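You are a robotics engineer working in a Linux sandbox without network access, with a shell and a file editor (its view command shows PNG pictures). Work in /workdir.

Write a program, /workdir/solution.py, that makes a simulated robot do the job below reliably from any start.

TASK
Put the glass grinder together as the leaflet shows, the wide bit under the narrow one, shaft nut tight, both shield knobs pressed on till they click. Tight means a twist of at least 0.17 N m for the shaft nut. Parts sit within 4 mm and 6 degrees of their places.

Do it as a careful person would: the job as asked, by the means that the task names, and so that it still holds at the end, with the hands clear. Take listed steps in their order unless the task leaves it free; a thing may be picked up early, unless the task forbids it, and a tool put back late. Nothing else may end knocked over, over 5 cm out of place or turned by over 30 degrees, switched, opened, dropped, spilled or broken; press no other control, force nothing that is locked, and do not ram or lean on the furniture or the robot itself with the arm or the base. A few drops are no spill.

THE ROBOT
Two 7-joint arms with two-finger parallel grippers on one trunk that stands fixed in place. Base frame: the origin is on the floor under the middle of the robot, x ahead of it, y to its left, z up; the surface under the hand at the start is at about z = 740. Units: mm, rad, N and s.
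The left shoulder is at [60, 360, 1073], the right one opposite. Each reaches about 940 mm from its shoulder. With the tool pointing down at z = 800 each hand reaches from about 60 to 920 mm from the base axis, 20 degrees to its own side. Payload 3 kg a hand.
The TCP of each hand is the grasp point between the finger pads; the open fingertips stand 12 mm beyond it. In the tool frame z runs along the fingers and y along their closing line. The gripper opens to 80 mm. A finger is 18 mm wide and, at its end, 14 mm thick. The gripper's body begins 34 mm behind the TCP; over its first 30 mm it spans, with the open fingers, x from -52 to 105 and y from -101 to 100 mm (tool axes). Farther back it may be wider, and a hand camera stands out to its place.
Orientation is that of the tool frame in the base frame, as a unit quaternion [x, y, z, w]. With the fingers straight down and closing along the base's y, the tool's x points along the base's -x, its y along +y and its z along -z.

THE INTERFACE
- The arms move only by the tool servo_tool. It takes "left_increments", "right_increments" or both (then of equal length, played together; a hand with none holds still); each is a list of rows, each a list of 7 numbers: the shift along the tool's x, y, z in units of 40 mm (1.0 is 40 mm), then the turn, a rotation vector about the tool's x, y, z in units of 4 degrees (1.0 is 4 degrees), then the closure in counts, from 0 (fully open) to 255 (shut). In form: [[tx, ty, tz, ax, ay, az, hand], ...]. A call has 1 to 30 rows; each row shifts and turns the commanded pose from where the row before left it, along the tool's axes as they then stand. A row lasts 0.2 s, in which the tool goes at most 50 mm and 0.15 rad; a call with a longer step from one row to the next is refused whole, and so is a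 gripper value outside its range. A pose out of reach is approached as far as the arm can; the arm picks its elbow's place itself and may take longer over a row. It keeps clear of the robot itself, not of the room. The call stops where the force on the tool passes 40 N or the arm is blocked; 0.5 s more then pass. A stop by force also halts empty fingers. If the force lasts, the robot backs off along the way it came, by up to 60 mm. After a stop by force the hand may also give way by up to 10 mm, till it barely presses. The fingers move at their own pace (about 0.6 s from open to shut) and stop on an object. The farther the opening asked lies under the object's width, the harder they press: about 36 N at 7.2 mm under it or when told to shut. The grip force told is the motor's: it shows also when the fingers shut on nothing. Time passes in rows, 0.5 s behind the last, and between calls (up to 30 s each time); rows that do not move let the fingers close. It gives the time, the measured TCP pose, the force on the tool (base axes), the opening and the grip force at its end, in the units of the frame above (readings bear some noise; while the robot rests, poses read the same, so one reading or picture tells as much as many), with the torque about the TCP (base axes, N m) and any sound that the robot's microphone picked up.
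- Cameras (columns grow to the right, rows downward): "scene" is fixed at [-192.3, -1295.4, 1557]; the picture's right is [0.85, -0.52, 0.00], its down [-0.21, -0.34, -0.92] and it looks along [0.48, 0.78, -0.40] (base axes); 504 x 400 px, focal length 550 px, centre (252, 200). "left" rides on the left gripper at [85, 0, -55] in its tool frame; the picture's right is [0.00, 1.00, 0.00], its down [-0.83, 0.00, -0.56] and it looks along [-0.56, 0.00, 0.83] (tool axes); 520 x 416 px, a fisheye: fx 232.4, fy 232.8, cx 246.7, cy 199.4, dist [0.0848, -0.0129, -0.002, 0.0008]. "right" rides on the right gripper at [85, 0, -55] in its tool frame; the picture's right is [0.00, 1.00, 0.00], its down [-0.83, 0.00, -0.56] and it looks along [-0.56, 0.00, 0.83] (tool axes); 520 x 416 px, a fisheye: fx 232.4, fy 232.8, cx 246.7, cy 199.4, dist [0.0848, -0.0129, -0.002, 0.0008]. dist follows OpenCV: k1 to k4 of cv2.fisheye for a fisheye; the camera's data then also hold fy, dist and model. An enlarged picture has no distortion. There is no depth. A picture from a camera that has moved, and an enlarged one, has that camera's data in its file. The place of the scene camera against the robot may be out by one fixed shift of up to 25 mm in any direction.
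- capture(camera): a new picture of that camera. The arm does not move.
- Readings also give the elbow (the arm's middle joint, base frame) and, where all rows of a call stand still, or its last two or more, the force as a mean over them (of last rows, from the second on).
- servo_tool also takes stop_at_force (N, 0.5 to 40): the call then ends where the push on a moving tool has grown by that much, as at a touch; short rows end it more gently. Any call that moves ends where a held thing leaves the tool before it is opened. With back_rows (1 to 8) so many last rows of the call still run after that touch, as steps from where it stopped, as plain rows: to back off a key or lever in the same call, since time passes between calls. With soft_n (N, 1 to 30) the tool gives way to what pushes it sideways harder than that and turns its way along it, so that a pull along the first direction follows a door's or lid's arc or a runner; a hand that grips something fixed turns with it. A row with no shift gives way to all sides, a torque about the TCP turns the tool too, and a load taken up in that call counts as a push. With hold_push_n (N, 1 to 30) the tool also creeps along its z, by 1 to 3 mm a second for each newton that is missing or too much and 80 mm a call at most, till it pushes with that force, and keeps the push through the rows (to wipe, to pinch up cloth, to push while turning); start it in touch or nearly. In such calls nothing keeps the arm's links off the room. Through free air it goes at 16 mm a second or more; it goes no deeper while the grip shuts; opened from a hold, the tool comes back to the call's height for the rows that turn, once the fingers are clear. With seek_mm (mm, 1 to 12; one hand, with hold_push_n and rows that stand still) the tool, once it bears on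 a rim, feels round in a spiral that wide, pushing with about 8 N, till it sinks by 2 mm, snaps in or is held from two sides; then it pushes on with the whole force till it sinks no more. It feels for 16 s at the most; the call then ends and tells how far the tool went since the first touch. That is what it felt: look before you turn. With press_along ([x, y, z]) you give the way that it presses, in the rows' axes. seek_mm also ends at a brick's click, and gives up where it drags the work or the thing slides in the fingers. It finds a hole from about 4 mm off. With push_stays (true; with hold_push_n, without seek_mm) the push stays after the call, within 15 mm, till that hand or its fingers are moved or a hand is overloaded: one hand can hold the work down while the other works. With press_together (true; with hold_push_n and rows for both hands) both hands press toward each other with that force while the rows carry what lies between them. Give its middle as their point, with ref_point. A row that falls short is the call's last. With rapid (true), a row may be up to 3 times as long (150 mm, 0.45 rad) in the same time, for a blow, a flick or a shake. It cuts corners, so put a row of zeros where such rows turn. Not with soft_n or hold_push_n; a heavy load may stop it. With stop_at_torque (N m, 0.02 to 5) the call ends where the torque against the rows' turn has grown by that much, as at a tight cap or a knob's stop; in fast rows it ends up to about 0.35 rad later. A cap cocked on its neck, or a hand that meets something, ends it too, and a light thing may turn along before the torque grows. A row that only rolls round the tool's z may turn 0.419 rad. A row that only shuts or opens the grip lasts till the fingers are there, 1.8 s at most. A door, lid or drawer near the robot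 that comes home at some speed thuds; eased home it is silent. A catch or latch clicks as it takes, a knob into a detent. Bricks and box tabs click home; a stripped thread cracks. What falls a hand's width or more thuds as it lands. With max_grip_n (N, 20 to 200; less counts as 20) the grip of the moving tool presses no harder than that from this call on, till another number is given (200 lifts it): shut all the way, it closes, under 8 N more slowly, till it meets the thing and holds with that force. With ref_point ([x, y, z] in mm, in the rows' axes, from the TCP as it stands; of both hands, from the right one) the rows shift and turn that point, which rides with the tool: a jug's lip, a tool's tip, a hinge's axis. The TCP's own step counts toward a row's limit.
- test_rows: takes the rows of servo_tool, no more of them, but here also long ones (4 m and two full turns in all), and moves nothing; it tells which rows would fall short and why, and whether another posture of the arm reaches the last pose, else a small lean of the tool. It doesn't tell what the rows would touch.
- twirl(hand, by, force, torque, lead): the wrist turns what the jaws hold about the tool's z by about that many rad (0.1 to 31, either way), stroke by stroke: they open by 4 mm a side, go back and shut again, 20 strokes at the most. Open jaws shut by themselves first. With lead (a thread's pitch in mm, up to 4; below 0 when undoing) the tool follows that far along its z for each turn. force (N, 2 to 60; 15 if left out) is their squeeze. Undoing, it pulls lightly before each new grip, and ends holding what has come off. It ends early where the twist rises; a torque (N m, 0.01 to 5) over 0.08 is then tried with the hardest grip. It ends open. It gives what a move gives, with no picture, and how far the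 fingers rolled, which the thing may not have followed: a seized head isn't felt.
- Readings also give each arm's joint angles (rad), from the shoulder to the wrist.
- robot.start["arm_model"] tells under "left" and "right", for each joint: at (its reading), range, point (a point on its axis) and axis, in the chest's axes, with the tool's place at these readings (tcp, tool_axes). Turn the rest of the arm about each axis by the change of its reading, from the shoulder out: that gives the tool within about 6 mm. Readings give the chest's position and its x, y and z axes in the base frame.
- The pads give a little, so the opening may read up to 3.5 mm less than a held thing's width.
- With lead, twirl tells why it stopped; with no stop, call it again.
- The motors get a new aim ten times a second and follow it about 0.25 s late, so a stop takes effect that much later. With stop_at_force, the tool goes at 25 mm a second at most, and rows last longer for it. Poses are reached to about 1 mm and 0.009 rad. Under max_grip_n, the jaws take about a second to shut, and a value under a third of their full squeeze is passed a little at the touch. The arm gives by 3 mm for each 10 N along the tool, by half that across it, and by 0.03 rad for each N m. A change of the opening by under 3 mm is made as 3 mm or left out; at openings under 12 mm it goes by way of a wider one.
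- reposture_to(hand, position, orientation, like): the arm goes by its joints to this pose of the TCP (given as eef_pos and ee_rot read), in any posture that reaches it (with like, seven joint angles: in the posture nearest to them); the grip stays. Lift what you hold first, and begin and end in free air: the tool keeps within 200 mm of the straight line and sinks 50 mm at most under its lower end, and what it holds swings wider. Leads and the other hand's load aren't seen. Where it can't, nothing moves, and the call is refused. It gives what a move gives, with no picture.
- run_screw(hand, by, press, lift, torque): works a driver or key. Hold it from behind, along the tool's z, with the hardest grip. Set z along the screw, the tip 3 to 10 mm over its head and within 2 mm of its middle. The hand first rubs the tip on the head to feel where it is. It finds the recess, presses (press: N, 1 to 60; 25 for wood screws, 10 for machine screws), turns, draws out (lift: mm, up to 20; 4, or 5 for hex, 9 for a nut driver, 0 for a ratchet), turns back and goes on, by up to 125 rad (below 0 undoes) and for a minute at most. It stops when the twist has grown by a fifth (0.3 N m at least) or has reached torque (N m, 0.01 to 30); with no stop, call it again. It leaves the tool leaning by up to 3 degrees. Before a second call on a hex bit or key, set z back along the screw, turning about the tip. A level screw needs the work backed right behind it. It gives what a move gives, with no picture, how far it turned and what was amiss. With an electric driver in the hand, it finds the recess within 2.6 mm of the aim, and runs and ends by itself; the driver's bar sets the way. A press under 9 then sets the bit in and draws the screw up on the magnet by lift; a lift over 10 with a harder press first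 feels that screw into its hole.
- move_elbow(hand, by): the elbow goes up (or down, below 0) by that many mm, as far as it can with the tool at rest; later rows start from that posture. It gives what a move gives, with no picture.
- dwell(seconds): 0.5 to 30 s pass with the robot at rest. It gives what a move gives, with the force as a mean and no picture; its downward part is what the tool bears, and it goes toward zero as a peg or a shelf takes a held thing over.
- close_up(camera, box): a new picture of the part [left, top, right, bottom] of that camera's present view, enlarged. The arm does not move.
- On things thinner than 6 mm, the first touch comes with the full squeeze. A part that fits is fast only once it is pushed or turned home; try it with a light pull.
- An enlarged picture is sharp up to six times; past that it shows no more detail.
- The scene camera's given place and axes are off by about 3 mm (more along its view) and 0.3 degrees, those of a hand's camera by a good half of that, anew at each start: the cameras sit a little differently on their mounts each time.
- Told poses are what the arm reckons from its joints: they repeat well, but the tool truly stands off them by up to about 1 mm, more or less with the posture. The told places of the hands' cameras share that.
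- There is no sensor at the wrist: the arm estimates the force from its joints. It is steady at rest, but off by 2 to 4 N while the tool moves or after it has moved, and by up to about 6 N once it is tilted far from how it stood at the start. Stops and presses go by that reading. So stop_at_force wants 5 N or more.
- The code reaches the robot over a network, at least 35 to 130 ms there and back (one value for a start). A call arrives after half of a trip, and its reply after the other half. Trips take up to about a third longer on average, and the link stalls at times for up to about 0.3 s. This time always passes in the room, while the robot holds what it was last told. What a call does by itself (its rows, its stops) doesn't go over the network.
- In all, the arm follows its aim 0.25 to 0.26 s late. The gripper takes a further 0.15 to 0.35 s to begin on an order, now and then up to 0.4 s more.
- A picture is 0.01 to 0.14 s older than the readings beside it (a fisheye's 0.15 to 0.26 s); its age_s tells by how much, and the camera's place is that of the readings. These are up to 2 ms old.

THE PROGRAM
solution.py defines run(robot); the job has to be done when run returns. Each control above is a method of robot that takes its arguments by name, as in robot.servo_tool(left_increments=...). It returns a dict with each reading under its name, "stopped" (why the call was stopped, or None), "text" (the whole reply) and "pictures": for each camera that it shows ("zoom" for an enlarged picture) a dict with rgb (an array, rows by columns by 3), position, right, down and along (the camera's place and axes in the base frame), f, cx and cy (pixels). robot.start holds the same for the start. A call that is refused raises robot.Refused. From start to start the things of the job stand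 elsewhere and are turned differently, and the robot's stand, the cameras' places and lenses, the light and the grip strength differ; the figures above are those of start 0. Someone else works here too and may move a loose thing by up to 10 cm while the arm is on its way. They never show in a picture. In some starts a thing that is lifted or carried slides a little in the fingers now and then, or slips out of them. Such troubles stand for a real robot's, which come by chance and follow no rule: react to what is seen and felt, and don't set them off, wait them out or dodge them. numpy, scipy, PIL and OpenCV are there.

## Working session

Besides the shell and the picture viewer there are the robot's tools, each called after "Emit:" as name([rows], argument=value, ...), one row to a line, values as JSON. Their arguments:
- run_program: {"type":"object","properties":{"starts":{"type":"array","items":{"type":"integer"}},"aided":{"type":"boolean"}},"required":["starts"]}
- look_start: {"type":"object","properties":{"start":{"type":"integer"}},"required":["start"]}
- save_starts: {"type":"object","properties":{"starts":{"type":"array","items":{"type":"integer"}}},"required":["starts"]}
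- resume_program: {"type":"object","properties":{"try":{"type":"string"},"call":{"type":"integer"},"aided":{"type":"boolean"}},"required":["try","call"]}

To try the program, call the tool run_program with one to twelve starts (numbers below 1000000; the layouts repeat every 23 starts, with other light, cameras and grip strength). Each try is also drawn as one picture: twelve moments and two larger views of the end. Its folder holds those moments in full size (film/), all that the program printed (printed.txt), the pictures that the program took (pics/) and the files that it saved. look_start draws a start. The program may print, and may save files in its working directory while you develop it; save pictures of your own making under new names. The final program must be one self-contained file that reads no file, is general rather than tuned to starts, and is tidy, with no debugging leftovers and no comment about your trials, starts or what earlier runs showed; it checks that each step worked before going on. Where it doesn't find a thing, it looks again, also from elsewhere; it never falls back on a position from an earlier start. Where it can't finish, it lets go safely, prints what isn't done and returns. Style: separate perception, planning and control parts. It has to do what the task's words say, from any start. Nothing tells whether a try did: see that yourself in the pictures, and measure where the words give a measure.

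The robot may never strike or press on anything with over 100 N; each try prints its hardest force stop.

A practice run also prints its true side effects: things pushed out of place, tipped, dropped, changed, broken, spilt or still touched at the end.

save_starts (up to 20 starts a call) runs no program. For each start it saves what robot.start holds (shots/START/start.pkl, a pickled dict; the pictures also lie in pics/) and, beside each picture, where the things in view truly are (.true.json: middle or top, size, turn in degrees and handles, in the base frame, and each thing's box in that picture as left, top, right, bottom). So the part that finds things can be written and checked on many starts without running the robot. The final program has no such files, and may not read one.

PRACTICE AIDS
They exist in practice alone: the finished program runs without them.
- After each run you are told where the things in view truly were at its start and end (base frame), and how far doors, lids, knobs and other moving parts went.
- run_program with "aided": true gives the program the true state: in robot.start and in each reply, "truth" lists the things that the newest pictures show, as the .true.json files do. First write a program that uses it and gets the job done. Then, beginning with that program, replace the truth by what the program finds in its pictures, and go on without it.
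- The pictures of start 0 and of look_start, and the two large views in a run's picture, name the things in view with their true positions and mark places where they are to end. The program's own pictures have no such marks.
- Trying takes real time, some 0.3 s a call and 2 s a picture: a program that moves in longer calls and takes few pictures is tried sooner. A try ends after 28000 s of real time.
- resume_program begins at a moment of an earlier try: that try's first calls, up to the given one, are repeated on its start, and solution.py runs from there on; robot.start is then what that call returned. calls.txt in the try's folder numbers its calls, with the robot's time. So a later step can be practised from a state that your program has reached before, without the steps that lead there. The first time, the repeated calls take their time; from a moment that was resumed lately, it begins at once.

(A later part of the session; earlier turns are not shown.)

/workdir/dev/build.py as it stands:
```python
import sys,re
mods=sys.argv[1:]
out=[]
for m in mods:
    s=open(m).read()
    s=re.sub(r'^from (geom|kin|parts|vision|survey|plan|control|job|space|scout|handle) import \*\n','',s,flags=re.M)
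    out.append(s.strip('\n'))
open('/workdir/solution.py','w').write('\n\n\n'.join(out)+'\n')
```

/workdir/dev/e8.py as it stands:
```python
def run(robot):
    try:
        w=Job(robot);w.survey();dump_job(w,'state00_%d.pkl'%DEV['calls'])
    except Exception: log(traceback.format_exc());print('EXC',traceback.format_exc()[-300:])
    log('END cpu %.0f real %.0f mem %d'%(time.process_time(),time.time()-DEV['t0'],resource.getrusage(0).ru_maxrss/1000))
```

```bash
cd /workdir/dev; cat sim.py t22.py t23.py e5.py log.py mk.sh res.sh sub.py
```

```text
# offline worlds from dumped states
from d2 import *
import time
class FakeRobot:
    class Refused(Exception): pass
    def __init__(s,run,readings=None):
        st=pickle.load(open(f'/workdir/runs/{run}/start.pkl','rb'));st['pictures']=pickle.load(open('/workdir/shots/0/start.pkl','rb'))['pictures']
        if readings: st.update(readings)
        s.start=st
def walls(scene,high):
    far,left=scene.high=np.array(high)
    for xs, ys, zs in (((far, far + 200), (-1500, left + 200), (0, 2500)), ((-500, far), (left, left + 200), (0, 2500)),((240, far), (-1500, left), (TABLE - 200, TABLE))):
        scene.fixtures.append((Shape(400).box(xs, ys, zs, weight=0), SAME))
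def world(run,name,cls=None):
    d=pickle.load(open(f'/workdir/runs/{run}/{name}','rb'))
    w=(cls or Scout)(FakeRobot(run,d.get('readings')))
    for k,T in d['things']: w.scene.add(KN[k],T)
    walls(w.scene,d['high'])
    for t in w.scene.of_kind(LEAFLET): w.scene.fixtures.append(leaflet_stand(t))
    for a,m in zip(w.arms,d['mounts']): a.camera.mount=m
    for a,l in zip(w.arms,d.get('loads',[None,None])):
        if l: a.load,a.hold=w.scene.things[l[0]],l[1]
    return w,d
from sim import *
from job import *
def tl(tool): 
    l,y=lean_and_yaw(tool);return '%s yaw %.0f lean %.0f'%(tool[:3,3].round(),y,np.degrees(length(l)))
def desc(r): return r and ('%.1f'%r.cost,r.pick.arm.name,tl(r.pick.tool),'rest' if r.rest else 'handover' if r.take else 'drag '+tl(r.drag.tool) if r.drag else 'direct')
def plan_all(run,name,verbose=False):
    w,d=world(run,name,Job)
    for s,t in d.get('placed',[]): w.placed[w.steps[s]]=w.scene.things[t]
    out=[]
    for step in w.steps:
        if step in w.placed: continue
        t=time.time();tags=[]
        if not w.loose(step.kind): out.append(step.name+':MISSING');continue
        for k in range(4):
            rs=[(w.route_for(step,th),th) for th in w.loose(step.kind)];ok=[x for x in rs if x[0]]
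            if not ok: tags.append('NONE');th=rs[0][1];break
            r,th=min(ok,key=lambda x:x[0].cost)
            if verbose: print(step.name,desc(r))
            tags.append(r.pick.arm.name[0]+('r' if r.rest else 'h' if r.take else 'd' if r.drag else '')+'%.0f'%r.cost)
            if r.rest: th.pose=r.rest.part
            elif r.drag: th.pose=r.drag.part
            else: break
        if step.short: tags.append('regrip' if plan_regrip(w.arms,step,w.seat_of(step),Space(w.obstacles(th))) else 'NOREGRIP')
        th.pose=w.seat_of(step);w.placed[step]=th
        out.append('%s:%s%s'%(step.name.split()[-1],'>'.join(tags),'(%.0fs)'%(time.time()-t) if time.time()-t>6 else ''))
    print(run,' '.join(out),flush=True)
if __name__=='__main__':
    for run in sys.argv[1:]: plan_all(run,'scene.pkl')
from t22 import *
def why(run,name,k,which=0):
    w,d=world(run,name,Job);step=w.steps[k]
    for s in w.steps[:k]:
        th=w.loose(s.kind)[0];th.pose=w.seat_of(s);w.placed[s]=th
    th=w.loose(step.kind)[which];sp=Space(w.obstacles(th));print(th.centre,heading(th.pose[:3,0]),'high',w.scene.high)
    print([(t.kind.name,round(clearance(*th.body,*t.body,80.))) for t in w.scene.things if t is not th and clearance(*th.body,*t.body,80.)<80])
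    for arm in w.arms:
        st=Station(arm,sp,th.pose@th.kind.symmetries,grasps_of(th.kind))
        ks=np.flatnonzero(np.isfinite(st.bounds));ok=[k for k in ks if st.best(k)]
        print(arm.name,len(ks),len(ok),[tl(st.best(k).tool) for k in ok[:3]],'dist',length((th.centre-arm.kinematics.shoulder)[:2]))
why(sys.argv[1],'scene.pkl',int(sys.argv[2]))
RESUME=None
def run(robot):
    try:
        if RESUME: w=resumed(robot,*RESUME)
        else:
            w=Job(robot);w.survey()
        for step in w.steps:
            if not w.do(step):
                log('FAILED',step.name);dump_job(w,'failed%02d_%d.pkl'%(w.steps.index(step),DEV['calls']))
                if any(a.load for a in w.arms): break
        for a in w.arms: w.park(a)
        print('not done:',[s.name for s in w.steps if not w.is_done(s)])
    except Exception: log(traceback.format_exc());print('EXC',traceback.format_exc()[-300:])
    log('END cpu %.0f real %.0f mem %d'%(time.process_time(),time.time()-DEV['t0'],resource.getrusage(0).ru_maxrss/1000))
import pickle,time,traceback,sys
np.set_printoptions(precision=2,suppress=True,linewidth=200)
TK={'grinder housing':HOUSING,'shaft seal':SEAL,'wide grinding bit':WIDE_BIT,'narrow grinding bit':NARROW_BIT,'wick sponge':SPONGE,'filler block':FILLER,'straight fence':FENCE,'wide splash guard':WIDE_GUARD,'narrow splash guard':NARROW_GUARD,'work grid':GRID,'eye shield':SHIELD,'water tray':TRAY,'shield post':POST}
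DEV={'n':0,'calls':0,'t0':time.time(),'log':open('log.txt','w'),'truth':[],'clock':0,'w':None}
def log(*a):
    print('[%d c%d t%.0f]'%(DEV['n'],DEV['calls'],DEV['clock']),*a,file=DEV['log']);DEV['log'].flush()
def truth_err(kind,pose):
    c=carry(pose,kind.shape.centre)
    ts=[t for t in DEV['truth'] if TK.get(t['name']) is kind]
    if not ts: return ''
    t=min(ts,key=lambda t:length(c-t['centre']))
    return 'err %s tr(yaw %s tilt %s)'%((c-t['centre']).round(1),t.get('yaw'),t.get('tilt'))
def desc(kind,pose):
    return '%s %s yaw %.1f tilt %.1f %s'%(kind.name,carry(pose,kind.shape.centre).round(1),heading(pose[:3,0]),angle_between(pose[:3,2],Z),truth_err(kind,pose))
_call=Link.call
def call(self,name,**k):
    DEV['calls']+=1
    r=_call(self,name,**k)
    DEV['clock']=self.readings.get('clock',0)
    if r.get('truth') and name=='close_up': DEV['truth']=r['truth'] if isinstance(r['truth'],list) else r['truth']['things']
    if name not in ('close_up','dwell') and (name!='reposture_to' or r.get('stopped')):
        opts={a:b for a,b in k.items() if 'increments' not in a}
        h=k.get('hand') or ('left' if 'left_increments' in k else 'right')
        extra=[l for l in r['text'].split('\n') if not l.startswith(('left_','right_','chest','clock','left joints','right joints'))]
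        if set(opts)-{'stop_at_force'} or r.get('stopped') or extra:
            log('  ',name,h,opts,self.readings[h+'_eef_pos'],'F',self.readings[h+'_ft_force'],'w',self.readings[h+'_grip_width'],self.readings[h+'_finger_force'],'|'.join(extra)[:420])
    return r
Link.call=call
_pic=Arm.picture
def picture(self,box):
    v=_pic(self,box);v.n=DEV['n']
    p=self.link.readings['pictures']['zoom']
    w=DEV['w']
    pickle.dump(dict(pic={k:(cv2.imencode('.png',x)[1] if k=='rgb' else x) for k,x in p.items()},pos=self.reading('eef_pos'),opening=self.opening,hand=self.name,mount=self.camera.mount,gain=self.camera.gain,truth=DEV['truth'],
        things=[(t.kind.name,t.pose) for t in w.scene.things],hold=[(a.name,a.load.kind.name,a.hold) for a in w.arms if a.load],call=DEV['calls']),open('v%03d.pkl'%DEV['n'],'wb'))
    DEV['n']+=1
    return v
Arm.picture=picture
def wrap(cls,name,after):
    f=getattr(cls,name) if not isinstance(cls,dict) else cls[name]
    def g(*a,**k):
        t=time.process_time();r=f(*a,**k);after(r,time.process_time()-t,*a);return r
    if isinstance(cls,dict): cls[name]=g
    else: setattr(cls,name,g)
_init=Scout.__init__
def init(self,robot):
    _init(self,robot);DEV['w']=self
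    pickle.dump(dict({k:v for k,v in robot.start.items() if k!='pictures'},cams={h:{k:v for k,v in robot.start['pictures'][h].items() if k!='rgb'} for h in ('left','right')}),open('start.pkl','wb'))
Scout.__init__=init
def dump_scene(w,name):
    pickle.dump(dict(things=[(t.kind.name,t.pose) for t in w.scene.things],high=w.scene.high,mounts=[a.camera.mount for a in w.arms],gains=[a.camera.gain for a in w.arms]),open(name,'wb'))
wrap(Scout,'examine',lambda r,dt,*a:log('examine',desc(r[0].kind,r[0].pose),'score %.2f'%r[1],'%.1fs'%dt))
wrap(Scout,'find',lambda r,dt,s,k,*a:r or log('NOT FOUND',k.name))
import resource
wrap(Scout,'survey',lambda r,dt,w:(dump_scene(w,'scene.pkl'),log('survey done cpu %.0f real %.0f'%(dt,time.time()-DEV['t0']))))
wrap(Arm,'calibrate',lambda r,dt,a:log('calib',a.camera.mount[:3,3]-NOMINAL_MOUNT[:3,3]))
wrap(Scout,'measure_housing',lambda r,dt,w,m:log('housing',desc(HOUSING,m[0].pose)))
wrap(Scout,'measure_loads',lambda r,dt,w,m,v:[log('load',desc(t.kind,t.pose)) for t in m[1:]])

def dump_state(w,name,**k):
    pickle.dump(dict(things=[(t.kind.name,t.pose) for t in w.scene.things],high=w.scene.high,mounts=[a.camera.mount for a in w.arms],
      readings={a:b for a,b in w.link.readings.items() if a not in ('pictures','truth')},loads=[(w.scene.things.index(a.load),a.hold) if a.load else None for a in w.arms],**k),open(name,'wb'))
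def _fp(r,dt,arm,target,space):
    if r is None:
        n='nopath%d.pkl'%DEV['calls'];dump_state(DEV['w'],n,arm=arm.name,target=target);log('NO PATH',n,arm.name,target[:3,3],'%.1fs'%dt)
    elif dt>3: log('slow path %.1f'%dt)
wrap(globals(),'find_path',_fp)
_mi=Mishap.__init__
def mi(self,*a): Exception.__init__(self,*a);log('MISHAP',*a)
Mishap.__init__=mi

def dump_job(w,name):
    dump_state(w,name,gains=[a.camera.gain for a in w.arms],closures=[a.closure for a in w.arms],secured=[w.steps.index(s) for s in w.secured],
       placed=[(w.steps.index(s),w.scene.things.index(t)) for s,t in w.placed.items()],calls=DEV['calls'],n=DEV['n'])
def resumed(robot,folder,name):
    d=pickle.load(open(folder+'/'+name,'rb'))
    st=pickle.load(open(folder+'/start.pkl','rb'));st.update(d['readings'])
    st.update({k:v for k,v in robot.start.items() if k!='pictures'})
    class R:
        start=st
        def __getattr__(s,n): return getattr(robot,n)
    st['pictures']={h:dict(p,rgb=np.zeros((416,520,3))) for h,p in st['cams'].items()}
    w=Job(R());KN={k.name:k for k in globals().values() if isinstance(k,Kind)}
    for k,T in d['things']: w.scene.add(KN[k],T)
    w.secured={w.steps[s] for s in d.get('secured',[s for s,t in d['placed']])}
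    w.scene.high=d['high'];stand_walls(w.scene)
    for t in w.scene.of_kind(LEAFLET): w.scene.fixtures.append(leaflet_stand(t))
    for a,m,g,c in zip(w.arms,d['mounts'],d['gains'],d['closures']): a.camera.mount,a.camera.gain,a.closure=m,g,c
    for s,t in d['placed']: w.placed[w.steps[s]]=w.scene.things[t]
    for s,t in w.placed.items():
        if 'secured' not in d: t.pose=w.housing.pose@s.seat
    DEV['calls']=d['calls'];DEV['n']=d['n']
    return w
def rel(w,pose):
    T=inverse(w.housing.pose)@pose
    return 'inH %s'%(T[:3,3].round(1),)
def tl(tool): 
    l,y=lean_and_yaw(tool);return '%s yaw %.0f lean %.0f'%(tool[:3,3].round(),y,np.degrees(length(l)))
def before(cls,name,fn):
    f=getattr(cls,name)
    def g(*a,**k): fn(*a);return f(*a,**k)
    setattr(cls,name,g)
def _do(w,step):
    if w.is_done(step): return
    n='state%02d_%d.pkl'%(w.steps.index(step),DEV['calls']);dump_job(w,n);log('=====',step.name,n,'cpu %.0f real %.0f'%(time.process_time(),time.time()-DEV['t0']))
before(Job,'do',_do)
wrap(globals(),'plan_route',lambda r,dt,arms,th,*a:log('route',th.kind.name,th.centre.round(),r and ('%.1f'%r.cost,r.pick.arm.name,tl(r.pick.tool),'rest '+tl(r.rest.tool) if r.rest else 'handover' if r.take else 'drag '+tl(r.drag.tool) if r.drag else 'direct '+tl(r.place.tool)),'%.1fs'%dt))
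wrap(globals(),'plan_regrip',lambda r,dt,*a:log('regrip',r and (r.arm.name,tl(r.tool)),'%.1fs'%dt))
wrap(globals(),'find_seated',lambda r,dt,step,seat,views,*a:log('   SEATED',np.round(DEV['w'].offset(step,r[0]),1),'s %.2f'%r[1],true_offset(DEV['w'],step),[v.n for v in views]))
def true_offset(w,step):
    hs=[t for t in DEV['truth'] if t['name']=='grinder housing'];ts=[t for t in DEV['truth'] if TK.get(t['name']) is step.kind]
    if not hs or not ts: return ''
    H=flat_pose(*hs[0]['centre'],heading(w.housing.pose[:3,0]))@shift(*-HOUSING.shape.centre);c=carry(H@step.seat,step.kind.shape.centre)
    t=min(ts,key=lambda t:length(c-t['centre']));return 'TRUE off %s tilt %s'%((t['centre']-c).round(),t['tilt'])
def dv(a,b,c): return (deviation(a,b,c)*[1,1,1,57.3,57.3,57.3]).round(1)
wrap(globals(),'refit',lambda r,dt,k,p,views,*a:log('   refit',desc(k,r[0]),'d',dv(r[0],p,k.shape.centre),'s %.2f'%r[1],[v.n for v in views]) if sys._getframe(2).f_code.co_name not in ('find_held','find_seated','measure_loads','find_near') else None)
wrap(globals(),'find_held',lambda r,dt,k,wd,hold,views,*a:log('   held',k.name,'d(tool)',dv(inverse(views[0].tool)@r[0],hold,k.shape.centre),truth_err(k,r[0]),'s %.2f'%r[1],[v.n for v in views],'%.1fs'%dt))
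wrap(Job,'refit_assembly',lambda r,dt,w,views,start,*a:log('   assembly d',dv(w.housing.pose,start,HOUSING.shape.centre),truth_err(HOUSING,w.housing.pose),'s %.2f'%r,[v.n for v in views],'%.1fs'%dt))
wrap(Handler,'lower',lambda r,dt,*a:log('   lowered, left %.1f'%r))
before(Arm,'check_grip',lambda a:log('   grip',a.opening,a.reading('finger_force')))
wrap(globals(),'find_near',lambda r,dt,k,p,views,*a:log('   near',desc(k,r[0]),'d',dv(r[0],p,k.shape.centre),'s %.2f'%r[1],[v.n for v in views]))
#!/bin/sh
# usage: mk.sh extra dev files
cd /workdir/dev
M=""
for m in geom parts vision survey kin space plan control scout handle job; do [ -f ../src/$m.py ] && M="$M ../src/$m.py"; done
python3 build.py $M "$@" && python3 -c "import ast;ast.parse(open('/workdir/solution.py').read())" && wc -l /workdir/solution.py
#!/bin/sh
# usage: res.sh run stateprefix  -> builds solution.py that resumes there, prints call number
cd /workdir/dev
f=$(basename $(ls ../runs/$1/state$2_*.pkl | head -1))
sed "s|^RESUME=None|RESUME=('/workdir/runs/$1','$f')|" ${3:-e5.py} > /tmp/e_res.py
./mk.sh log.py /tmp/e_res.py; echo $f
def sub(f,a,b,c=1):
    f='/workdir/'+f
    s=open(f).read(); assert a in s,(f,a); open(f,'w').write(s.replace(a,b,c))
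def cut(f,a,b,new):
    "replace from the start of a up to the start of b (b=None: end)"
    f='/workdir/'+f
    s=open(f).read(); i=s.index(a); j=len(s) if b is None else s.index(b,i+1); open(f,'w').write(s[:i]+new+s[j:])
```

```bash
cd /workdir/src; sed -n 175,310p geom.py; cd ../dev; ./mk.sh log.py e8.py
```

```text
                continue
            self.rods = np.vstack([self.rods, [*at, min(r0, r1), z0, z1]])
            for side in (-1, 1) if r0 == r1 else ():
                self.line((*at, z0), (*at, z1), 0, 0, r0, side, weight)
            for radius, z in np.linspace((r0, z0), (r1, z1), math.ceil((z1 - z0) / (6 * self.spacing)) + 1):
                self.skin = np.vstack([self.skin, ring(16) * radius + (*at, z)])
        return self

    def joined(self, other, offset):
        """Adds another body, shifted."""
        self.boxes = np.vstack([self.boxes, other.boxes + offset])
        self.rods = np.vstack([self.rods, other.rods + (*offset[:2], 0, offset[2], offset[2])])
        self.skin = np.vstack([self.skin, other.skin + offset])
        self.edges = np.vstack([self.edges, other.edges + (*offset, *[0] * 12)])
        return self

    def bounds(self):
        return np.array([self.skin.min(0), self.skin.max(0)])

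    def centre(self):
        return self.bounds.mean(0)

    def radius(self):
        return length(self.bounds[1] - self.bounds[0]) / 2

    def corners(self):
        """The corners of its convex hull."""
        return self.skin[ConvexHull(self.skin).vertices]

    def cases(self):
        """The bounds of its boxes and of its rods."""
        radii = self.rods[:, 2:3]
        low, high = (np.hstack([self.rods[:, :2] + side * radii, self.rods[:, end, None]]) for side, end in ((-1, 3), (1, 4)))
        return np.vstack([self.boxes, np.stack([low, high], 1)])

    def pieces(self):
        """The eight corners of each of these cases."""
        picks = np.array(list(itertools.product((0, 1), repeat=3)))
        return self.cases[:, picks, np.arange(3)]

    def extent(self, pose):
        """The middle and the half sizes of an upright box around the body in a pose."""
        return np.array([carry(pose, self.centre), abs(pose[:3, :3]) @ (self.bounds[1] - self.centre)])

    def distance(self, points, margin=np.inf):
        """How far each point (own frame) is from the body, up to a margin; negative inside."""
        near = ((self.cases[:, 0] < points.max(0) + margin) & (self.cases[:, 1] > points.min(0) - margin)).all(1)
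        boxes, rods = self.boxes[near[:len(self.boxes)]], self.rods[near[len(self.boxes):]]
        x, y, z = points.T[:, None]
        gaps, least = [], np.full(len(points), margin)
        if len(boxes):
            low, high = boxes.transpose(1, 2, 0)[..., None]
            gaps.append([np.maximum(low[k] - values, values - high[k]) for k, values in enumerate((x, y, z))])
        if len(rods):
            u, v, radius, low, high = rods.T[..., None]
            gaps.append([np.sqrt((x - u) ** 2 + (y - v) ** 2) - radius, np.maximum(low - z, z - high)])
        for beyond in gaps:
            outside = np.sqrt(sum(np.maximum(each, 0) ** 2 for each in beyond))
            least = np.minimum(least, (outside + np.minimum(functools.reduce(np.maximum, beyond), 0)).min(0))
        return least

    def near(self, points, margin):
        """Those of the points (own frame) that lie within a margin of its bounds."""
        inside = abs(points - self.centre) < self.bounds[1] - self.centre + margin
        return points[inside[:, 0] & inside[:, 1] & inside[:, 2]]

    def hides(self, points, eye, lead=2.0):
        """For each point (own frame): does this body stand between it and the eye, the eye's own case left aside?"""
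        hidden = np.zeros(len(points), bool)
        if not len(points):
            return hidden
        near = ((self.cases[:, 0] < np.maximum(points.max(0), eye))
                & (self.cases[:, 1] > np.minimum(points.min(0), eye))).all(1)
        boxes, rods = self.boxes[near[:len(self.boxes)]], self.rods[near[len(self.boxes):]]
        rays = eye - points
        far = np.sqrt(dot(rays, rays))
        start, way = points.T[:, None], (rays.T / far + 1e-9)[:, None]
        if len(boxes):
            a, b = ((boxes[:, end].T[..., None] + inset - start) / way for end, inset in ((0, 0.45), (1, -0.45)))
            enter, leave = np.minimum(a, b).max(0), np.maximum(a, b).min(0)
            hidden |= (np.maximum(enter, lead) < np.minimum(leave, far - 28)).any(0)
        if len(rods):
            u, v, radius, low, high = rods.T[..., None]
            x, y, slope = start[0] - u, start[1] - v, way[0] ** 2 + way[1] ** 2
            middle = -(x * way[0] + y * way[1]) / slope
            half = np.sqrt(np.maximum(middle ** 2 - (x * x + y * y - (radius - 0.3) ** 2) / slope, 0))
            a, b = (low - start[2]) / way[2], (high - start[2]) / way[2]
            enter, leave = np.maximum(middle - half, np.minimum(a, b)), np.minimum(middle + half, np.maximum(a, b))
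            hidden |= (np.maximum(enter, lead) < np.minimum(leave, far - 28)).any(0)
        return hidden

    def squashed(self, axis, ratio):
        """Its edges alone, drawn together along an axis."""
        shape = Shape(self.spacing)
        shape.skin, shape.edges = self.skin, self.edges.copy()
        shape.edges[:, :3] -= (1 - ratio) * np.outer((self.edges[:, :3] - self.centre) @ axis, axis)
        shape.edges[:, 12] *= ratio
        return shape

    def outline(self, edges, eye):
        """Those of some edge samples that are in sight of the eye: points, outward ways, weights, which are contours."""
        look = unit(eye - edges[:, :3])
        first, second = dot(edges[:, 6:9], look), dot(edges[:, 9:12], look)
        facing = (edges[:, 13] != 0) | (np.maximum(first, second) > 0.05)
        edges, look, contour = edges[facing], look[facing], np.minimum(first, second)[facing] < 0.05
        point, tangent, ridge = edges[:, :3], edges[:, 3:6], unit(edges[:, 6:9] + edges[:, 9:12])
        radius, side, weight = edges[:, 12:].T
        sideways = cross(tangent, look)
        slant = np.sqrt(dot(sideways, sideways)) + 1e-9
        sideways /= slant[:, None]
        outward = sideways * np.where(side != 0, side, np.where(dot(sideways, ridge) < 0, -1, 1))[:, None]
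        sine = np.minimum(radius / (slant * length(eye - self.centre)), 1)[:, None]
        grazing = outward * np.sqrt(1 - sine ** 2) + cross(sideways, tangent) * sine
        point = point + radius[:, None] * np.where(contour[:, None], grazing, ridge)
        weight = weight * np.where(contour, 1.0, 0.6 / (1 + 2 * radius) ** 2) * np.minimum(3 * slant, 1)
        keep = np.flatnonzero(weight > 0.04)
        keep = keep[~self.hides(point[keep], eye)]
        return point[keep], outward[keep], weight[keep], contour[keep]


def clearance(shape, pose, other, other_pose, cap):
    """The gap between two bodies, up to cap; negative where they overlap."""
    relative = inverse(pose) @ other_pose
    least = cap
    for body, points in ((shape, carry(relative, other.skin)), (other, carry(inverse(relative), shape.skin))):
        points = body.near(points, max(least, 0.0))
        if len(points):
            least = min(least, body.distance(points, max(least, 0.0)).min())
    return least
2640 /workdir/solution.py
```

Emit:
run_program(starts=[0,1,3,4,5,6,7,8,10,21,22], aided=true)

```text
start 0: the program ran to its end; ended at 342 s after 215 calls; force stops 0; side effects: none; picture: runs/037_start0/film.png
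truly, at the start (base frame, mm): grinder housing middle [665.0, 190.0, 815.0], turned -1.0 degrees; water tray middle [564.0, 450.0, 755.0], turned 41.0 degrees; work grid middle [765.0, 392.0, 748.0], turned 8.0 degrees; work grid middle [780.0, 605.0, 748.0], turned -29.0 degrees; shaft seal middle [400.0, 170.0, 744.0], turned -33.0 degrees; wide grinding bit middle [585.0, -269.0, 752.0], turned 155.0 degrees; narrow grinding bit middle [544.0, -246.0, 750.0], turned 91.0 degrees; wick sponge middle [805.0, -13.0, 761.0], turned -162.0 degrees; filler block middle [744.0, -119.0, 752.0], turned 79.0 degrees; straight fence middle [700.0, 13.0, 759.0], turned -161.0 degrees; wide splash guard middle [856.0, -191.0, 794.0], turned 3.0 degrees; narrow splash guard middle [850.0, -101.0, 794.0], turned 3.0 degrees; shield post middle [673.0, -129.0, 818.0], turned -91.0 degrees; narrow splash guard middle [853.0, -146.0, 794.0], turned 3.0 degrees; shield post middle [672.0, -184.0, 818.0], turned -91.0 degrees; eye shield middle [563.0, 656.0, 750.0], turned -177.0 degrees
truly, at the end (base frame, mm): grinder housing middle [665.0, 190.0, 815.0], turned -1.0 degrees; water tray middle [564.0, 450.0, 755.0], turned 41.0 degrees; work grid middle [765.0, 392.0, 748.0], turned 8.0 degrees; work grid middle [780.0, 605.0, 748.0], turned -29.0 degrees; shaft seal middle [400.0, 170.0, 744.0], turned -33.0 degrees; wide grinding bit middle [585.0, -269.0, 752.0], turned 155.0 degrees; narrow grinding bit middle [544.0, -246.0, 750.0], turned 91.0 degrees; wick sponge middle [805.0, -13.0, 761.0], turned -162.0 degrees; filler block middle [744.0, -119.0, 752.0], turned 79.0 degrees; straight fence middle [700.0, 13.0, 759.0], turned -161.0 degrees; wide splash guard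 middle [856.0, -191.0, 794.0], turned 3.0 degrees; narrow splash guard middle [850.0, -101.0, 794.0], turned 3.0 degrees; shield post middle [673.0, -129.0, 818.0], turned -91.0 degrees; narrow splash guard middle [853.0, -146.0, 794.0], turned 3.0 degrees; shield post middle [672.0, -184.0, 818.0], turned -91.0 degrees; eye shield middle [563.0, 656.0, 750.0], turned -177.0 degrees

start 1: the program ran to its end; ended at 376 s after 233 calls; force stops 0; side effects: none; picture: runs/037_start1/film.png
truly, at the start (base frame, mm): grinder housing middle [740.0, 141.0, 815.0], turned -90.0 degrees; water tray middle [561.0, 412.0, 755.0], turned -3.0 degrees; work grid middle [731.0, 362.0, 748.0], turned 11.0 degrees; work grid middle [896.0, 438.0, 748.0], turned -95.0 degrees; shaft seal middle [619.0, -94.0, 758.0], turned -54.0 degrees; wide grinding bit middle [834.0, -30.0, 752.0], turned 115.0 degrees; narrow grinding bit middle [638.0, -183.0, 764.0], turned 116.0 degrees; wick sponge middle [627.0, -286.0, 761.0], turned -43.0 degrees; filler block middle [558.0, -89.0, 752.0], turned -117.0 degrees; straight fence middle [720.0, -43.0, 768.0], turned 135.0 degrees; wide splash guard middle [887.0, -271.0, 794.0], turned 6.0 degrees; narrow splash guard middle [879.0, -181.0, 794.0], turned 6.0 degrees; shield post middle [730.0, -166.0, 818.0], turned -89.0 degrees; narrow splash guard middle [883.0, -226.0, 794.0], turned 6.0 degrees; shield post middle [730.0, -221.0, 818.0], turned -89.0 degrees; eye shield middle [780.0, 610.0, 750.0], turned -27.0 degrees
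truly, at the end (base frame, mm): grinder housing middle [740.0, 141.0, 815.0], turned -90.0 degrees; water tray middle [561.0, 412.0, 755.0], turned -3.0 degrees; work grid middle [731.0, 362.0, 748.0], turned 11.0 degrees; work grid middle [896.0, 438.0, 748.0], turned -95.0 degrees; shaft seal middle [619.0, -94.0, 758.0], turned -54.0 degrees; wide grinding bit middle [834.0, -30.0, 752.0], turned 115.0 degrees; narrow grinding bit middle [638.0, -183.0, 764.0], turned 116.0 degrees; wick sponge middle [627.0, -286.0, 761.0], turned -43.0 degrees; filler block middle [558.0, -89.0, 752.0], turned -117.0 degrees; straight fence middle [720.0, -43.0, 768.0], turned 135.0 degrees; wide splash guard middle [887.0, -271.0, 794.0], turned 6.0 degrees; narrow splash guard middle [879.0, -181.0, 794.0], turned 6.0 degrees; shield post middle [730.0, -166.0, 818.0], turned -89.0 degrees; narrow splash guard middle [883.0, -226.0, 794.0], turned 6.0 degrees; shield post middle [730.0, -221.0, 818.0], turned -89.0 degrees; eye shield middle [780.0, 610.0, 750.0], turned -27.0 degrees

start 3: the program ran to its end; ended at 325 s after 206 calls; force stops 0; side effects: none; picture: runs/037_start3/film.png
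truly, at the start (base frame, mm): grinder housing middle [650.0, 253.0, 815.0], turned 15.0 degrees; water tray middle [606.0, 491.0, 755.0], turned -94.0 degrees; work grid middle [760.0, 515.0, 748.0], turned 0.0 degrees; work grid middle [906.0, 526.0, 748.0], turned -99.0 degrees; shaft seal middle [461.0, 313.0, 744.0], turned -72.0 degrees; wide grinding bit middle [540.0, 16.0, 766.0], turned -156.0 degrees; narrow grinding bit middle [724.0, 84.0, 748.0], turned 120.0 degrees; wick sponge middle [774.0, 43.0, 761.0], turned -129.0 degrees; filler block middle [587.0, 91.0, 748.0], turned -17.0 degrees; straight fence middle [552.0, -113.0, 766.0], turned -87.0 degrees; wide splash guard middle [921.0, -128.0, 794.0], turned 26.0 degrees; narrow splash guard middle [882.0, -47.0, 794.0], turned 26.0 degrees; shield post middle [675.0, -80.0, 818.0], turned -90.0 degrees; narrow splash guard middle [902.0, -87.0, 794.0], turned 26.0 degrees; shield post middle [675.0, -135.0, 818.0], turned -90.0 degrees; eye shield middle [572.0, 700.0, 750.0], turned 6.0 degrees
truly, at the end (base frame, mm): grinder housing middle [650.0, 253.0, 815.0], turned 15.0 degrees; water tray middle [606.0, 491.0, 755.0], turned -94.0 degrees; work grid middle [760.0, 515.0, 748.0], turned 0.0 degrees; work grid middle [906.0, 526.0, 748.0], turned -99.0 degrees; shaft seal middle [461.0, 313.0, 744.0], turned -72.0 degrees; wide grinding bit middle [540.0, 16.0, 766.0], turned -156.0 degrees; narrow grinding bit middle [724.0, 84.0, 748.0], turned 120.0 degrees; wick sponge middle [774.0, 43.0, 761.0], turned -129.0 degrees; filler block middle [587.0, 91.0, 748.0], turned -17.0 degrees; straight fence middle [552.0, -113.0, 766.0], turned -87.0 degrees; wide splash guard middle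 [921.0, -128.0, 794.0], turned 26.0 degrees; narrow splash guard middle [882.0, -47.0, 794.0], turned 26.0 degrees; shield post middle [675.0, -80.0, 818.0], turned -90.0 degrees; narrow splash guard middle [902.0, -87.0, 794.0], turned 26.0 degrees; shield post middle [675.0, -135.0, 818.0], turned -90.0 degrees; eye shield middle [572.0, 700.0, 750.0], turned 6.0 degrees

start 4: the program ran to its end; ended at 342 s after 216 calls; force stops 0; side effects: none; picture: runs/037_start4/film.png
truly, at the start (base frame, mm): grinder housing middle [703.0, 196.0, 815.0], turned -94.0 degrees; water tray middle [537.0, 439.0, 755.0], turned 95.0 degrees; work grid middle [714.0, 426.0, 748.0], turned 15.0 degrees; work grid middle [887.0, 536.0, 748.0], turned 22.0 degrees; shaft seal middle [465.0, 71.0, 744.0], turned -35.0 degrees; wide grinding bit middle [765.0, -15.0, 752.0], turned -8.0 degrees; narrow grinding bit middle [665.0, -87.0, 764.0], turned -158.0 degrees; wick sponge middle [527.0, 115.0, 761.0], turned -41.0 degrees; filler block middle [471.0, -175.0, 752.0], turned 131.0 degrees; straight fence middle [682.0, -254.0, 752.0], turned 3.0 degrees; wide splash guard middle [841.0, -214.0, 794.0], turned 4.0 degrees; narrow splash guard middle [835.0, -124.0, 794.0], turned 4.0 degrees; shield post middle [686.0, -128.0, 818.0], turned -89.0 degrees; narrow splash guard middle [838.0, -169.0, 794.0], turned 4.0 degrees; shield post middle [687.0, -183.0, 818.0], turned -89.0 degrees; eye shield middle [558.0, 656.0, 750.0], turned -28.0 degrees
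truly, at the end (base frame, mm): grinder housing middle [703.0, 196.0, 815.0], turned -94.0 degrees; water tray middle [537.0, 439.0, 755.0], turned 95.0 degrees; work grid middle [714.0, 426.0, 748.0], turned 15.0 degrees; work grid middle [887.0, 536.0, 748.0], turned 22.0 degrees; shaft seal middle [465.0, 71.0, 744.0], turned -35.0 degrees; wide grinding bit middle [765.0, -15.0, 752.0], turned -8.0 degrees; narrow grinding bit middle [665.0, -87.0, 764.0], turned -158.0 degrees; wick sponge middle [527.0, 115.0, 761.0], turned -41.0 degrees; filler block middle [471.0, -175.0, 752.0], turned 131.0 degrees; straight fence middle [682.0, -254.0, 752.0], turned 3.0 degrees; wide splash guard middle [841.0, -214.0, 794.0], turned 4.0 degrees; narrow splash guard middle [835.0, -124.0, 794.0], turned 4.0 degrees; shield post middle [686.0, -128.0, 818.0], turned -89.0 degrees; narrow splash guard middle [838.0, -169.0, 794.0], turned 4.0 degrees; shield post middle [687.0, -183.0, 818.0], turned -89.0 degrees; eye shield middle [558.0, 656.0, 750.0], turned -28.0 degrees

start 5: the program ran to its end; ended at 345 s after 206 calls; force stops 0; side effects: none; picture: runs/037_start5/film.png
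truly, at the start (base frame, mm): grinder housing middle [695.0, 84.0, 815.0], turned 88.0 degrees; water tray middle [536.0, 354.0, 755.0], turned 152.0 degrees; work grid middle [731.0, 396.0, 748.0], turned -179.0 degrees; work grid middle [889.0, 374.0, 748.0], turned -111.0 degrees; shaft seal middle [466.0, 12.0, 744.0], turned 124.0 degrees; wide grinding bit middle [436.0, -113.0, 752.0], turned -100.0 degrees; narrow grinding bit middle [728.0, -135.0, 750.0], turned -131.0 degrees; wick sponge middle [682.0, -363.0, 761.0], turned -110.0 degrees; filler block middle [918.0, -209.0, 752.0], turned -28.0 degrees; straight fence middle [490.0, -279.0, 766.0], turned 153.0 degrees; wide splash guard middle [820.0, -306.0, 794.0], turned 1.0 degrees; narrow splash guard middle [818.0, -216.0, 794.0], turned 1.0 degrees; shield post middle [596.0, -249.0, 818.0], turned -100.0 degrees; narrow splash guard middle [819.0, -261.0, 794.0], turned 1.0 degrees; shield post middle [587.0, -303.0, 818.0], turned -100.0 degrees; eye shield middle [600.0, 603.0, 750.0], turned -173.0 degrees
truly, at the end (base frame, mm): grinder housing middle [695.0, 84.0, 815.0], turned 88.0 degrees; water tray middle [536.0, 354.0, 755.0], turned 152.0 degrees; work grid middle [731.0, 396.0, 748.0], turned -179.0 degrees; work grid middle [889.0, 374.0, 748.0], turned -111.0 degrees; shaft seal middle [466.0, 12.0, 744.0], turned 124.0 degrees; wide grinding bit middle [436.0, -113.0, 752.0], turned -100.0 degrees; narrow grinding bit middle [728.0, -135.0, 750.0], turned -131.0 degrees; wick sponge middle [682.0, -363.0, 761.0], turned -110.0 degrees; filler block middle [918.0, -209.0, 752.0], turned -28.0 degrees; straight fence middle [490.0, -279.0, 766.0], turned 153.0 degrees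; wide splash guard middle [820.0, -306.0, 794.0], turned 1.0 degrees; narrow splash guard middle [818.0, -216.0, 794.0], turned 1.0 degrees; shield post middle [596.0, -249.0, 818.0], turned -100.0 degrees; narrow splash guard middle [819.0, -261.0, 794.0], turned 1.0 degrees; shield post middle [587.0, -303.0, 818.0], turned -100.0 degrees; eye shield middle [600.0, 603.0, 750.0], turned -173.0 degrees

start 6: the program ran to its end; ended at 350 s after 218 calls; force stops 0; side effects: none; picture: runs/037_start6/film.png
truly, at the start (base frame, mm): grinder housing middle [538.0, 176.0, 815.0], turned -172.0 degrees; water tray middle [538.0, 458.0, 755.0], turned -73.0 degrees; work grid middle [720.0, 506.0, 748.0], turned -16.0 degrees; work grid middle [920.0, 519.0, 748.0], turned -67.0 degrees; shaft seal middle [638.0, -16.0, 758.0], turned -125.0 degrees; wide grinding bit middle [480.0, 14.0, 752.0], turned -123.0 degrees; narrow grinding bit middle [692.0, -88.0, 764.0], turned -85.0 degrees; wick sponge middle [503.0, -43.0, 761.0], turned -24.0 degrees; filler block middle [867.0, -238.0, 752.0], turned 9.0 degrees; straight fence middle [539.0, -228.0, 746.0], turned 116.0 degrees; wide splash guard middle [842.0, -184.0, 794.0], turned 0.0 degrees; narrow splash guard middle [843.0, -94.0, 794.0], turned 0.0 degrees; shield post middle [682.0, -122.0, 818.0], turned -89.0 degrees; narrow splash guard middle [843.0, -139.0, 794.0], turned 0.0 degrees; shield post middle [683.0, -177.0, 818.0], turned -89.0 degrees; eye shield middle [621.0, 683.0, 750.0], turned 169.0 degrees
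truly, at the end (base frame, mm): grinder housing middle [538.0, 176.0, 815.0], turned -172.0 degrees; water tray middle [538.0, 458.0, 755.0], turned -73.0 degrees; work grid middle [720.0, 506.0, 748.0], turned -16.0 degrees; work grid middle [920.0, 519.0, 748.0], turned -67.0 degrees; shaft seal middle [638.0, -16.0, 758.0], turned -125.0 degrees; wide grinding bit middle [480.0, 14.0, 752.0], turned -123.0 degrees; narrow grinding bit middle [692.0, -88.0, 764.0], turned -85.0 degrees; wick sponge middle [503.0, -43.0, 761.0], turned -24.0 degrees; filler block middle [867.0, -238.0, 752.0], turned 9.0 degrees; straight fence middle [539.0, -228.0, 746.0], turned 116.0 degrees; wide splash guard middle [842.0, -184.0, 794.0], turned 0.0 degrees; narrow splash guard middle [843.0, -94.0, 794.0], turned 0.0 degrees; shield post middle [682.0, -122.0, 818.0], turned -89.0 degrees; narrow splash guard middle [843.0, -139.0, 794.0], turned 0.0 degrees; shield post middle [683.0, -177.0, 818.0], turned -89.0 degrees; eye shield middle [621.0, 683.0, 750.0], turned 169.0 degrees

start 7: the program ran to its end; ended at 376 s after 242 calls; force stops 0; side effects: none; picture: runs/037_start7/film.png
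truly, at the start (base frame, mm): grinder housing middle [697.0, 212.0, 815.0], turned -179.0 degrees; water tray middle [591.0, 430.0, 755.0], turned -98.0 degrees; work grid middle [769.0, 409.0, 748.0], turned -8.0 degrees; work grid middle [929.0, 467.0, 748.0], turned 96.0 degrees; shaft seal middle [507.0, -109.0, 758.0], turned 1.0 degrees; wide grinding bit middle [477.0, -180.0, 752.0], turned 90.0 degrees; narrow grinding bit middle [811.0, -25.0, 750.0], turned 150.0 degrees; wick sponge middle [476.0, -54.0, 748.0], turned 91.0 degrees; filler block middle [532.0, 207.0, 752.0], turned 167.0 degrees; straight fence middle [519.0, 63.0, 752.0], turned -164.0 degrees; wide splash guard middle [792.0, -207.0, 794.0], turned 4.0 degrees; narrow splash guard middle [785.0, -117.0, 794.0], turned 4.0 degrees; shield post middle [653.0, -130.0, 818.0], turned -89.0 degrees; narrow splash guard middle [788.0, -162.0, 794.0], turned 4.0 degrees; shield post middle [654.0, -185.0, 818.0], turned -89.0 degrees; eye shield middle [703.0, 665.0, 750.0], turned -136.0 degrees
truly, at the end (base frame, mm): grinder housing middle [697.0, 212.0, 815.0], turned -179.0 degrees; water tray middle [591.0, 430.0, 755.0], turned -98.0 degrees; work grid middle [769.0, 409.0, 748.0], turned -8.0 degrees; work grid middle [929.0, 467.0, 748.0], turned 96.0 degrees; shaft seal middle [507.0, -109.0, 758.0], turned 1.0 degrees; wide grinding bit middle [477.0, -180.0, 752.0], turned 90.0 degrees; narrow grinding bit middle [811.0, -25.0, 750.0], turned 150.0 degrees; wick sponge middle [476.0, -54.0, 748.0], turned 91.0 degrees; filler block middle [532.0, 207.0, 752.0], turned 167.0 degrees; straight fence middle [519.0, 63.0, 752.0], turned -164.0 degrees; wide splash guard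 middle [792.0, -207.0, 794.0], turned 4.0 degrees; narrow splash guard middle [785.0, -117.0, 794.0], turned 4.0 degrees; shield post middle [653.0, -130.0, 818.0], turned -89.0 degrees; narrow splash guard middle [788.0, -162.0, 794.0], turned 4.0 degrees; shield post middle [654.0, -185.0, 818.0], turned -89.0 degrees; eye shield middle [703.0, 665.0, 750.0], turned -136.0 degrees

start 8: the program ran to its end; ended at 320 s after 204 calls; force stops 0; side effects: none; picture: runs/037_start8/film.png
truly, at the start (base frame, mm): grinder housing middle [655.0, 130.0, 815.0], turned -90.0 degrees; water tray middle [577.0, 372.0, 755.0], turned -164.0 degrees; work grid middle [770.0, 437.0, 748.0], turned 7.0 degrees; work grid middle [927.0, 453.0, 748.0], turned -63.0 degrees; shaft seal middle [715.0, -7.0, 744.0], turned -55.0 degrees; wide grinding bit middle [785.0, 40.0, 752.0], turned 15.0 degrees; narrow grinding bit middle [489.0, -270.0, 750.0], turned 151.0 degrees; wick sponge middle [553.0, -5.0, 752.0], turned -175.0 degrees; filler block middle [549.0, -288.0, 748.0], turned 31.0 degrees; straight fence middle [614.0, -321.0, 752.0], turned 155.0 degrees; wide splash guard middle [824.0, -266.0, 794.0], turned -12.0 degrees; narrow splash guard middle [843.0, -178.0, 794.0], turned -12.0 degrees; shield post middle [675.0, -180.0, 818.0], turned -90.0 degrees; narrow splash guard middle [834.0, -222.0, 794.0], turned -12.0 degrees; shield post middle [675.0, -235.0, 818.0], turned -90.0 degrees; eye shield middle [639.0, 602.0, 750.0], turned -1.0 degrees
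truly, at the end (base frame, mm): grinder housing middle [655.0, 130.0, 815.0], turned -90.0 degrees; water tray middle [577.0, 372.0, 755.0], turned -164.0 degrees; work grid middle [770.0, 437.0, 748.0], turned 7.0 degrees; work grid middle [927.0, 453.0, 748.0], turned -63.0 degrees; shaft seal middle [715.0, -7.0, 744.0], turned -55.0 degrees; wide grinding bit middle [785.0, 40.0, 752.0], turned 15.0 degrees; narrow grinding bit middle [489.0, -270.0, 750.0], turned 151.0 degrees; wick sponge middle [553.0, -5.0, 752.0], turned -175.0 degrees; filler block middle [549.0, -288.0, 748.0], turned 31.0 degrees; straight fence middle [614.0, -321.0, 752.0], turned 155.0 degrees; wide splash guard middle [824.0, -266.0, 794.0], turned -12.0 degrees; narrow splash guard middle [843.0, -178.0, 794.0], turned -12.0 degrees; shield post middle [675.0, -180.0, 818.0], turned -90.0 degrees; narrow splash guard middle [834.0, -222.0, 794.0], turned -12.0 degrees; shield post middle [675.0, -235.0, 818.0], turned -90.0 degrees; eye shield middle [639.0, 602.0, 750.0], turned -1.0 degrees

start 10: the program ran to its end; ended at 348 s after 214 calls; force stops 0; side effects: none; picture: runs/037_start10/film.png
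truly, at the start (base frame, mm): grinder housing middle [676.0, 89.0, 815.0], turned -176.0 degrees; water tray middle [539.0, 293.0, 755.0], turned -177.0 degrees; work grid middle [755.0, 390.0, 748.0], turned 10.0 degrees; work grid middle [940.0, 475.0, 748.0], turned -149.0 degrees; shaft seal middle [615.0, -133.0, 758.0], turned -162.0 degrees; wide grinding bit middle [561.0, -318.0, 752.0], turned 8.0 degrees; narrow grinding bit middle [463.0, -37.0, 750.0], turned -44.0 degrees; wick sponge middle [528.0, -49.0, 761.0], turned -171.0 degrees; filler block middle [473.0, 127.0, 752.0], turned -6.0 degrees; straight fence middle [476.0, -144.0, 752.0], turned 48.0 degrees; wide splash guard middle [853.0, -244.0, 794.0], turned 6.0 degrees; narrow splash guard middle [844.0, -154.0, 794.0], turned 6.0 degrees; shield post middle [686.0, -205.0, 818.0], turned -90.0 degrees; narrow splash guard middle [849.0, -199.0, 794.0], turned 6.0 degrees; shield post middle [686.0, -260.0, 818.0], turned -90.0 degrees; eye shield middle [556.0, 556.0, 750.0], turned 128.0 degrees
truly, at the end (base frame, mm): grinder housing middle [676.0, 89.0, 815.0], turned -176.0 degrees; water tray middle [539.0, 293.0, 755.0], turned -177.0 degrees; work grid middle [755.0, 390.0, 748.0], turned 10.0 degrees; work grid middle [940.0, 475.0, 748.0], turned -149.0 degrees; shaft seal middle [615.0, -133.0, 758.0], turned -162.0 degrees; wide grinding bit middle [561.0, -318.0, 752.0], turned 8.0 degrees; narrow grinding bit middle [463.0, -37.0, 750.0], turned -44.0 degrees; wick sponge middle [528.0, -49.0, 761.0], turned -171.0 degrees; filler block middle [473.0, 127.0, 752.0], turned -6.0 degrees; straight fence middle [476.0, -144.0, 752.0], turned 48.0 degrees; wide splash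 guard middle [853.0, -244.0, 794.0], turned 6.0 degrees; narrow splash guard middle [844.0, -154.0, 794.0], turned 6.0 degrees; shield post middle [686.0, -205.0, 818.0], turned -90.0 degrees; narrow splash guard middle [849.0, -199.0, 794.0], turned 6.0 degrees; shield post middle [686.0, -260.0, 818.0], turned -90.0 degrees; eye shield middle [556.0, 556.0, 750.0], turned 128.0 degrees

start 21: the program ran to its end; ended at 318 s after 208 calls; force stops 0; side effects: none; picture: runs/037_start21/film.png
truly, at the start (base frame, mm): grinder housing middle [662.0, 184.0, 815.0], turned -20.0 degrees; water tray middle [428.0, 454.0, 755.0], turned -120.0 degrees; work grid middle [697.0, 466.0, 748.0], turned 1.0 degrees; work grid middle [892.0, 602.0, 748.0], turned -171.0 degrees; shaft seal middle [728.0, -74.0, 744.0], turned 173.0 degrees; wide grinding bit middle [483.0, -111.0, 752.0], turned 33.0 degrees; narrow grinding bit middle [485.0, 70.0, 750.0], turned -98.0 degrees; wick sponge middle [874.0, -240.0, 761.0], turned -128.0 degrees; filler block middle [508.0, -42.0, 752.0], turned -85.0 degrees; straight fence middle [604.0, -86.0, 766.0], turned 80.0 degrees; wide splash guard middle [846.0, -159.0, 794.0], turned -27.0 degrees; narrow splash guard middle [887.0, -78.0, 794.0], turned -27.0 degrees; shield post middle [675.0, -130.0, 818.0], turned -90.0 degrees; narrow splash guard middle [866.0, -118.0, 794.0], turned -27.0 degrees; shield post middle [675.0, -185.0, 818.0], turned -90.0 degrees; eye shield middle [649.0, 660.0, 750.0], turned 15.0 degrees
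truly, at the end (base frame, mm): grinder housing middle [662.0, 184.0, 815.0], turned -20.0 degrees; water tray middle [428.0, 454.0, 755.0], turned -120.0 degrees; work grid middle [697.0, 466.0, 748.0], turned 1.0 degrees; work grid middle [892.0, 602.0, 748.0], turned -171.0 degrees; shaft seal middle [728.0, -74.0, 744.0], turned 173.0 degrees; wide grinding bit middle [483.0, -111.0, 752.0], turned 33.0 degrees; narrow grinding bit middle [485.0, 70.0, 750.0], turned -98.0 degrees; wick sponge middle [874.0, -240.0, 761.0], turned -128.0 degrees; filler block middle [508.0, -42.0, 752.0], turned -85.0 degrees; straight fence middle [604.0, -86.0, 766.0], turned 80.0 degrees; wide splash guard middle [846.0, -159.0, 794.0], turned -27.0 degrees; narrow splash guard middle [887.0, -78.0, 794.0], turned -27.0 degrees; shield post middle [675.0, -130.0, 818.0], turned -90.0 degrees; narrow splash guard middle [866.0, -118.0, 794.0], turned -27.0 degrees; shield post middle [675.0, -185.0, 818.0], turned -90.0 degrees; eye shield middle [649.0, 660.0, 750.0], turned 15.0 degrees

start 22: the program ran to its end; ended at 340 s after 224 calls; force stops 0; side effects: none; picture: runs/037_start22/film.png
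truly, at the start (base frame, mm): grinder housing middle [562.0, 110.0, 815.0], turned 179.0 degrees; water tray middle [543.0, 373.0, 755.0], turned 124.0 degrees; work grid middle [735.0, 394.0, 748.0], turned -15.0 degrees; work grid middle [907.0, 566.0, 748.0], turned 17.0 degrees; shaft seal middle [579.0, -182.0, 758.0], turned -31.0 degrees; wide grinding bit middle [793.0, 84.0, 752.0], turned -130.0 degrees; narrow grinding bit middle [560.0, -56.0, 750.0], turned 88.0 degrees; wick sponge middle [774.0, -61.0, 761.0], turned -25.0 degrees; filler block middle [830.0, 172.0, 752.0], turned 136.0 degrees; straight fence middle [750.0, -306.0, 752.0], turned -142.0 degrees; wide splash guard middle [888.0, -193.0, 794.0], turned -21.0 degrees; narrow splash guard middle [919.0, -109.0, 794.0], turned -21.0 degrees; shield post middle [725.0, -180.0, 818.0], turned -90.0 degrees; narrow splash guard middle [903.0, -151.0, 794.0], turned -21.0 degrees; shield post middle [725.0, -235.0, 818.0], turned -90.0 degrees; eye shield middle [646.0, 624.0, 750.0], turned -31.0 degrees
truly, at the end (base frame, mm): grinder housing middle [562.0, 110.0, 815.0], turned 179.0 degrees; water tray middle [543.0, 373.0, 755.0], turned 124.0 degrees; work grid middle [735.0, 394.0, 748.0], turned -15.0 degrees; work grid middle [907.0, 566.0, 748.0], turned 17.0 degrees; shaft seal middle [579.0, -182.0, 758.0], turned -31.0 degrees; wide grinding bit middle [793.0, 84.0, 752.0], turned -130.0 degrees; narrow grinding bit middle [560.0, -56.0, 750.0], turned 88.0 degrees; wick sponge middle [774.0, -61.0, 761.0], turned -25.0 degrees; filler block middle [830.0, 172.0, 752.0], turned 136.0 degrees; straight fence middle [750.0, -306.0, 752.0], turned -142.0 degrees; wide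 splash guard middle [888.0, -193.0, 794.0], turned -21.0 degrees; narrow splash guard middle [919.0, -109.0, 794.0], turned -21.0 degrees; shield post middle [725.0, -180.0, 818.0], turned -90.0 degrees; narrow splash guard middle [903.0, -151.0, 794.0], turned -21.0 degrees; shield post middle [725.0, -235.0, 818.0], turned -90.0 degrees; eye shield middle [646.0, 624.0, 750.0], turned -31.0 degrees
```

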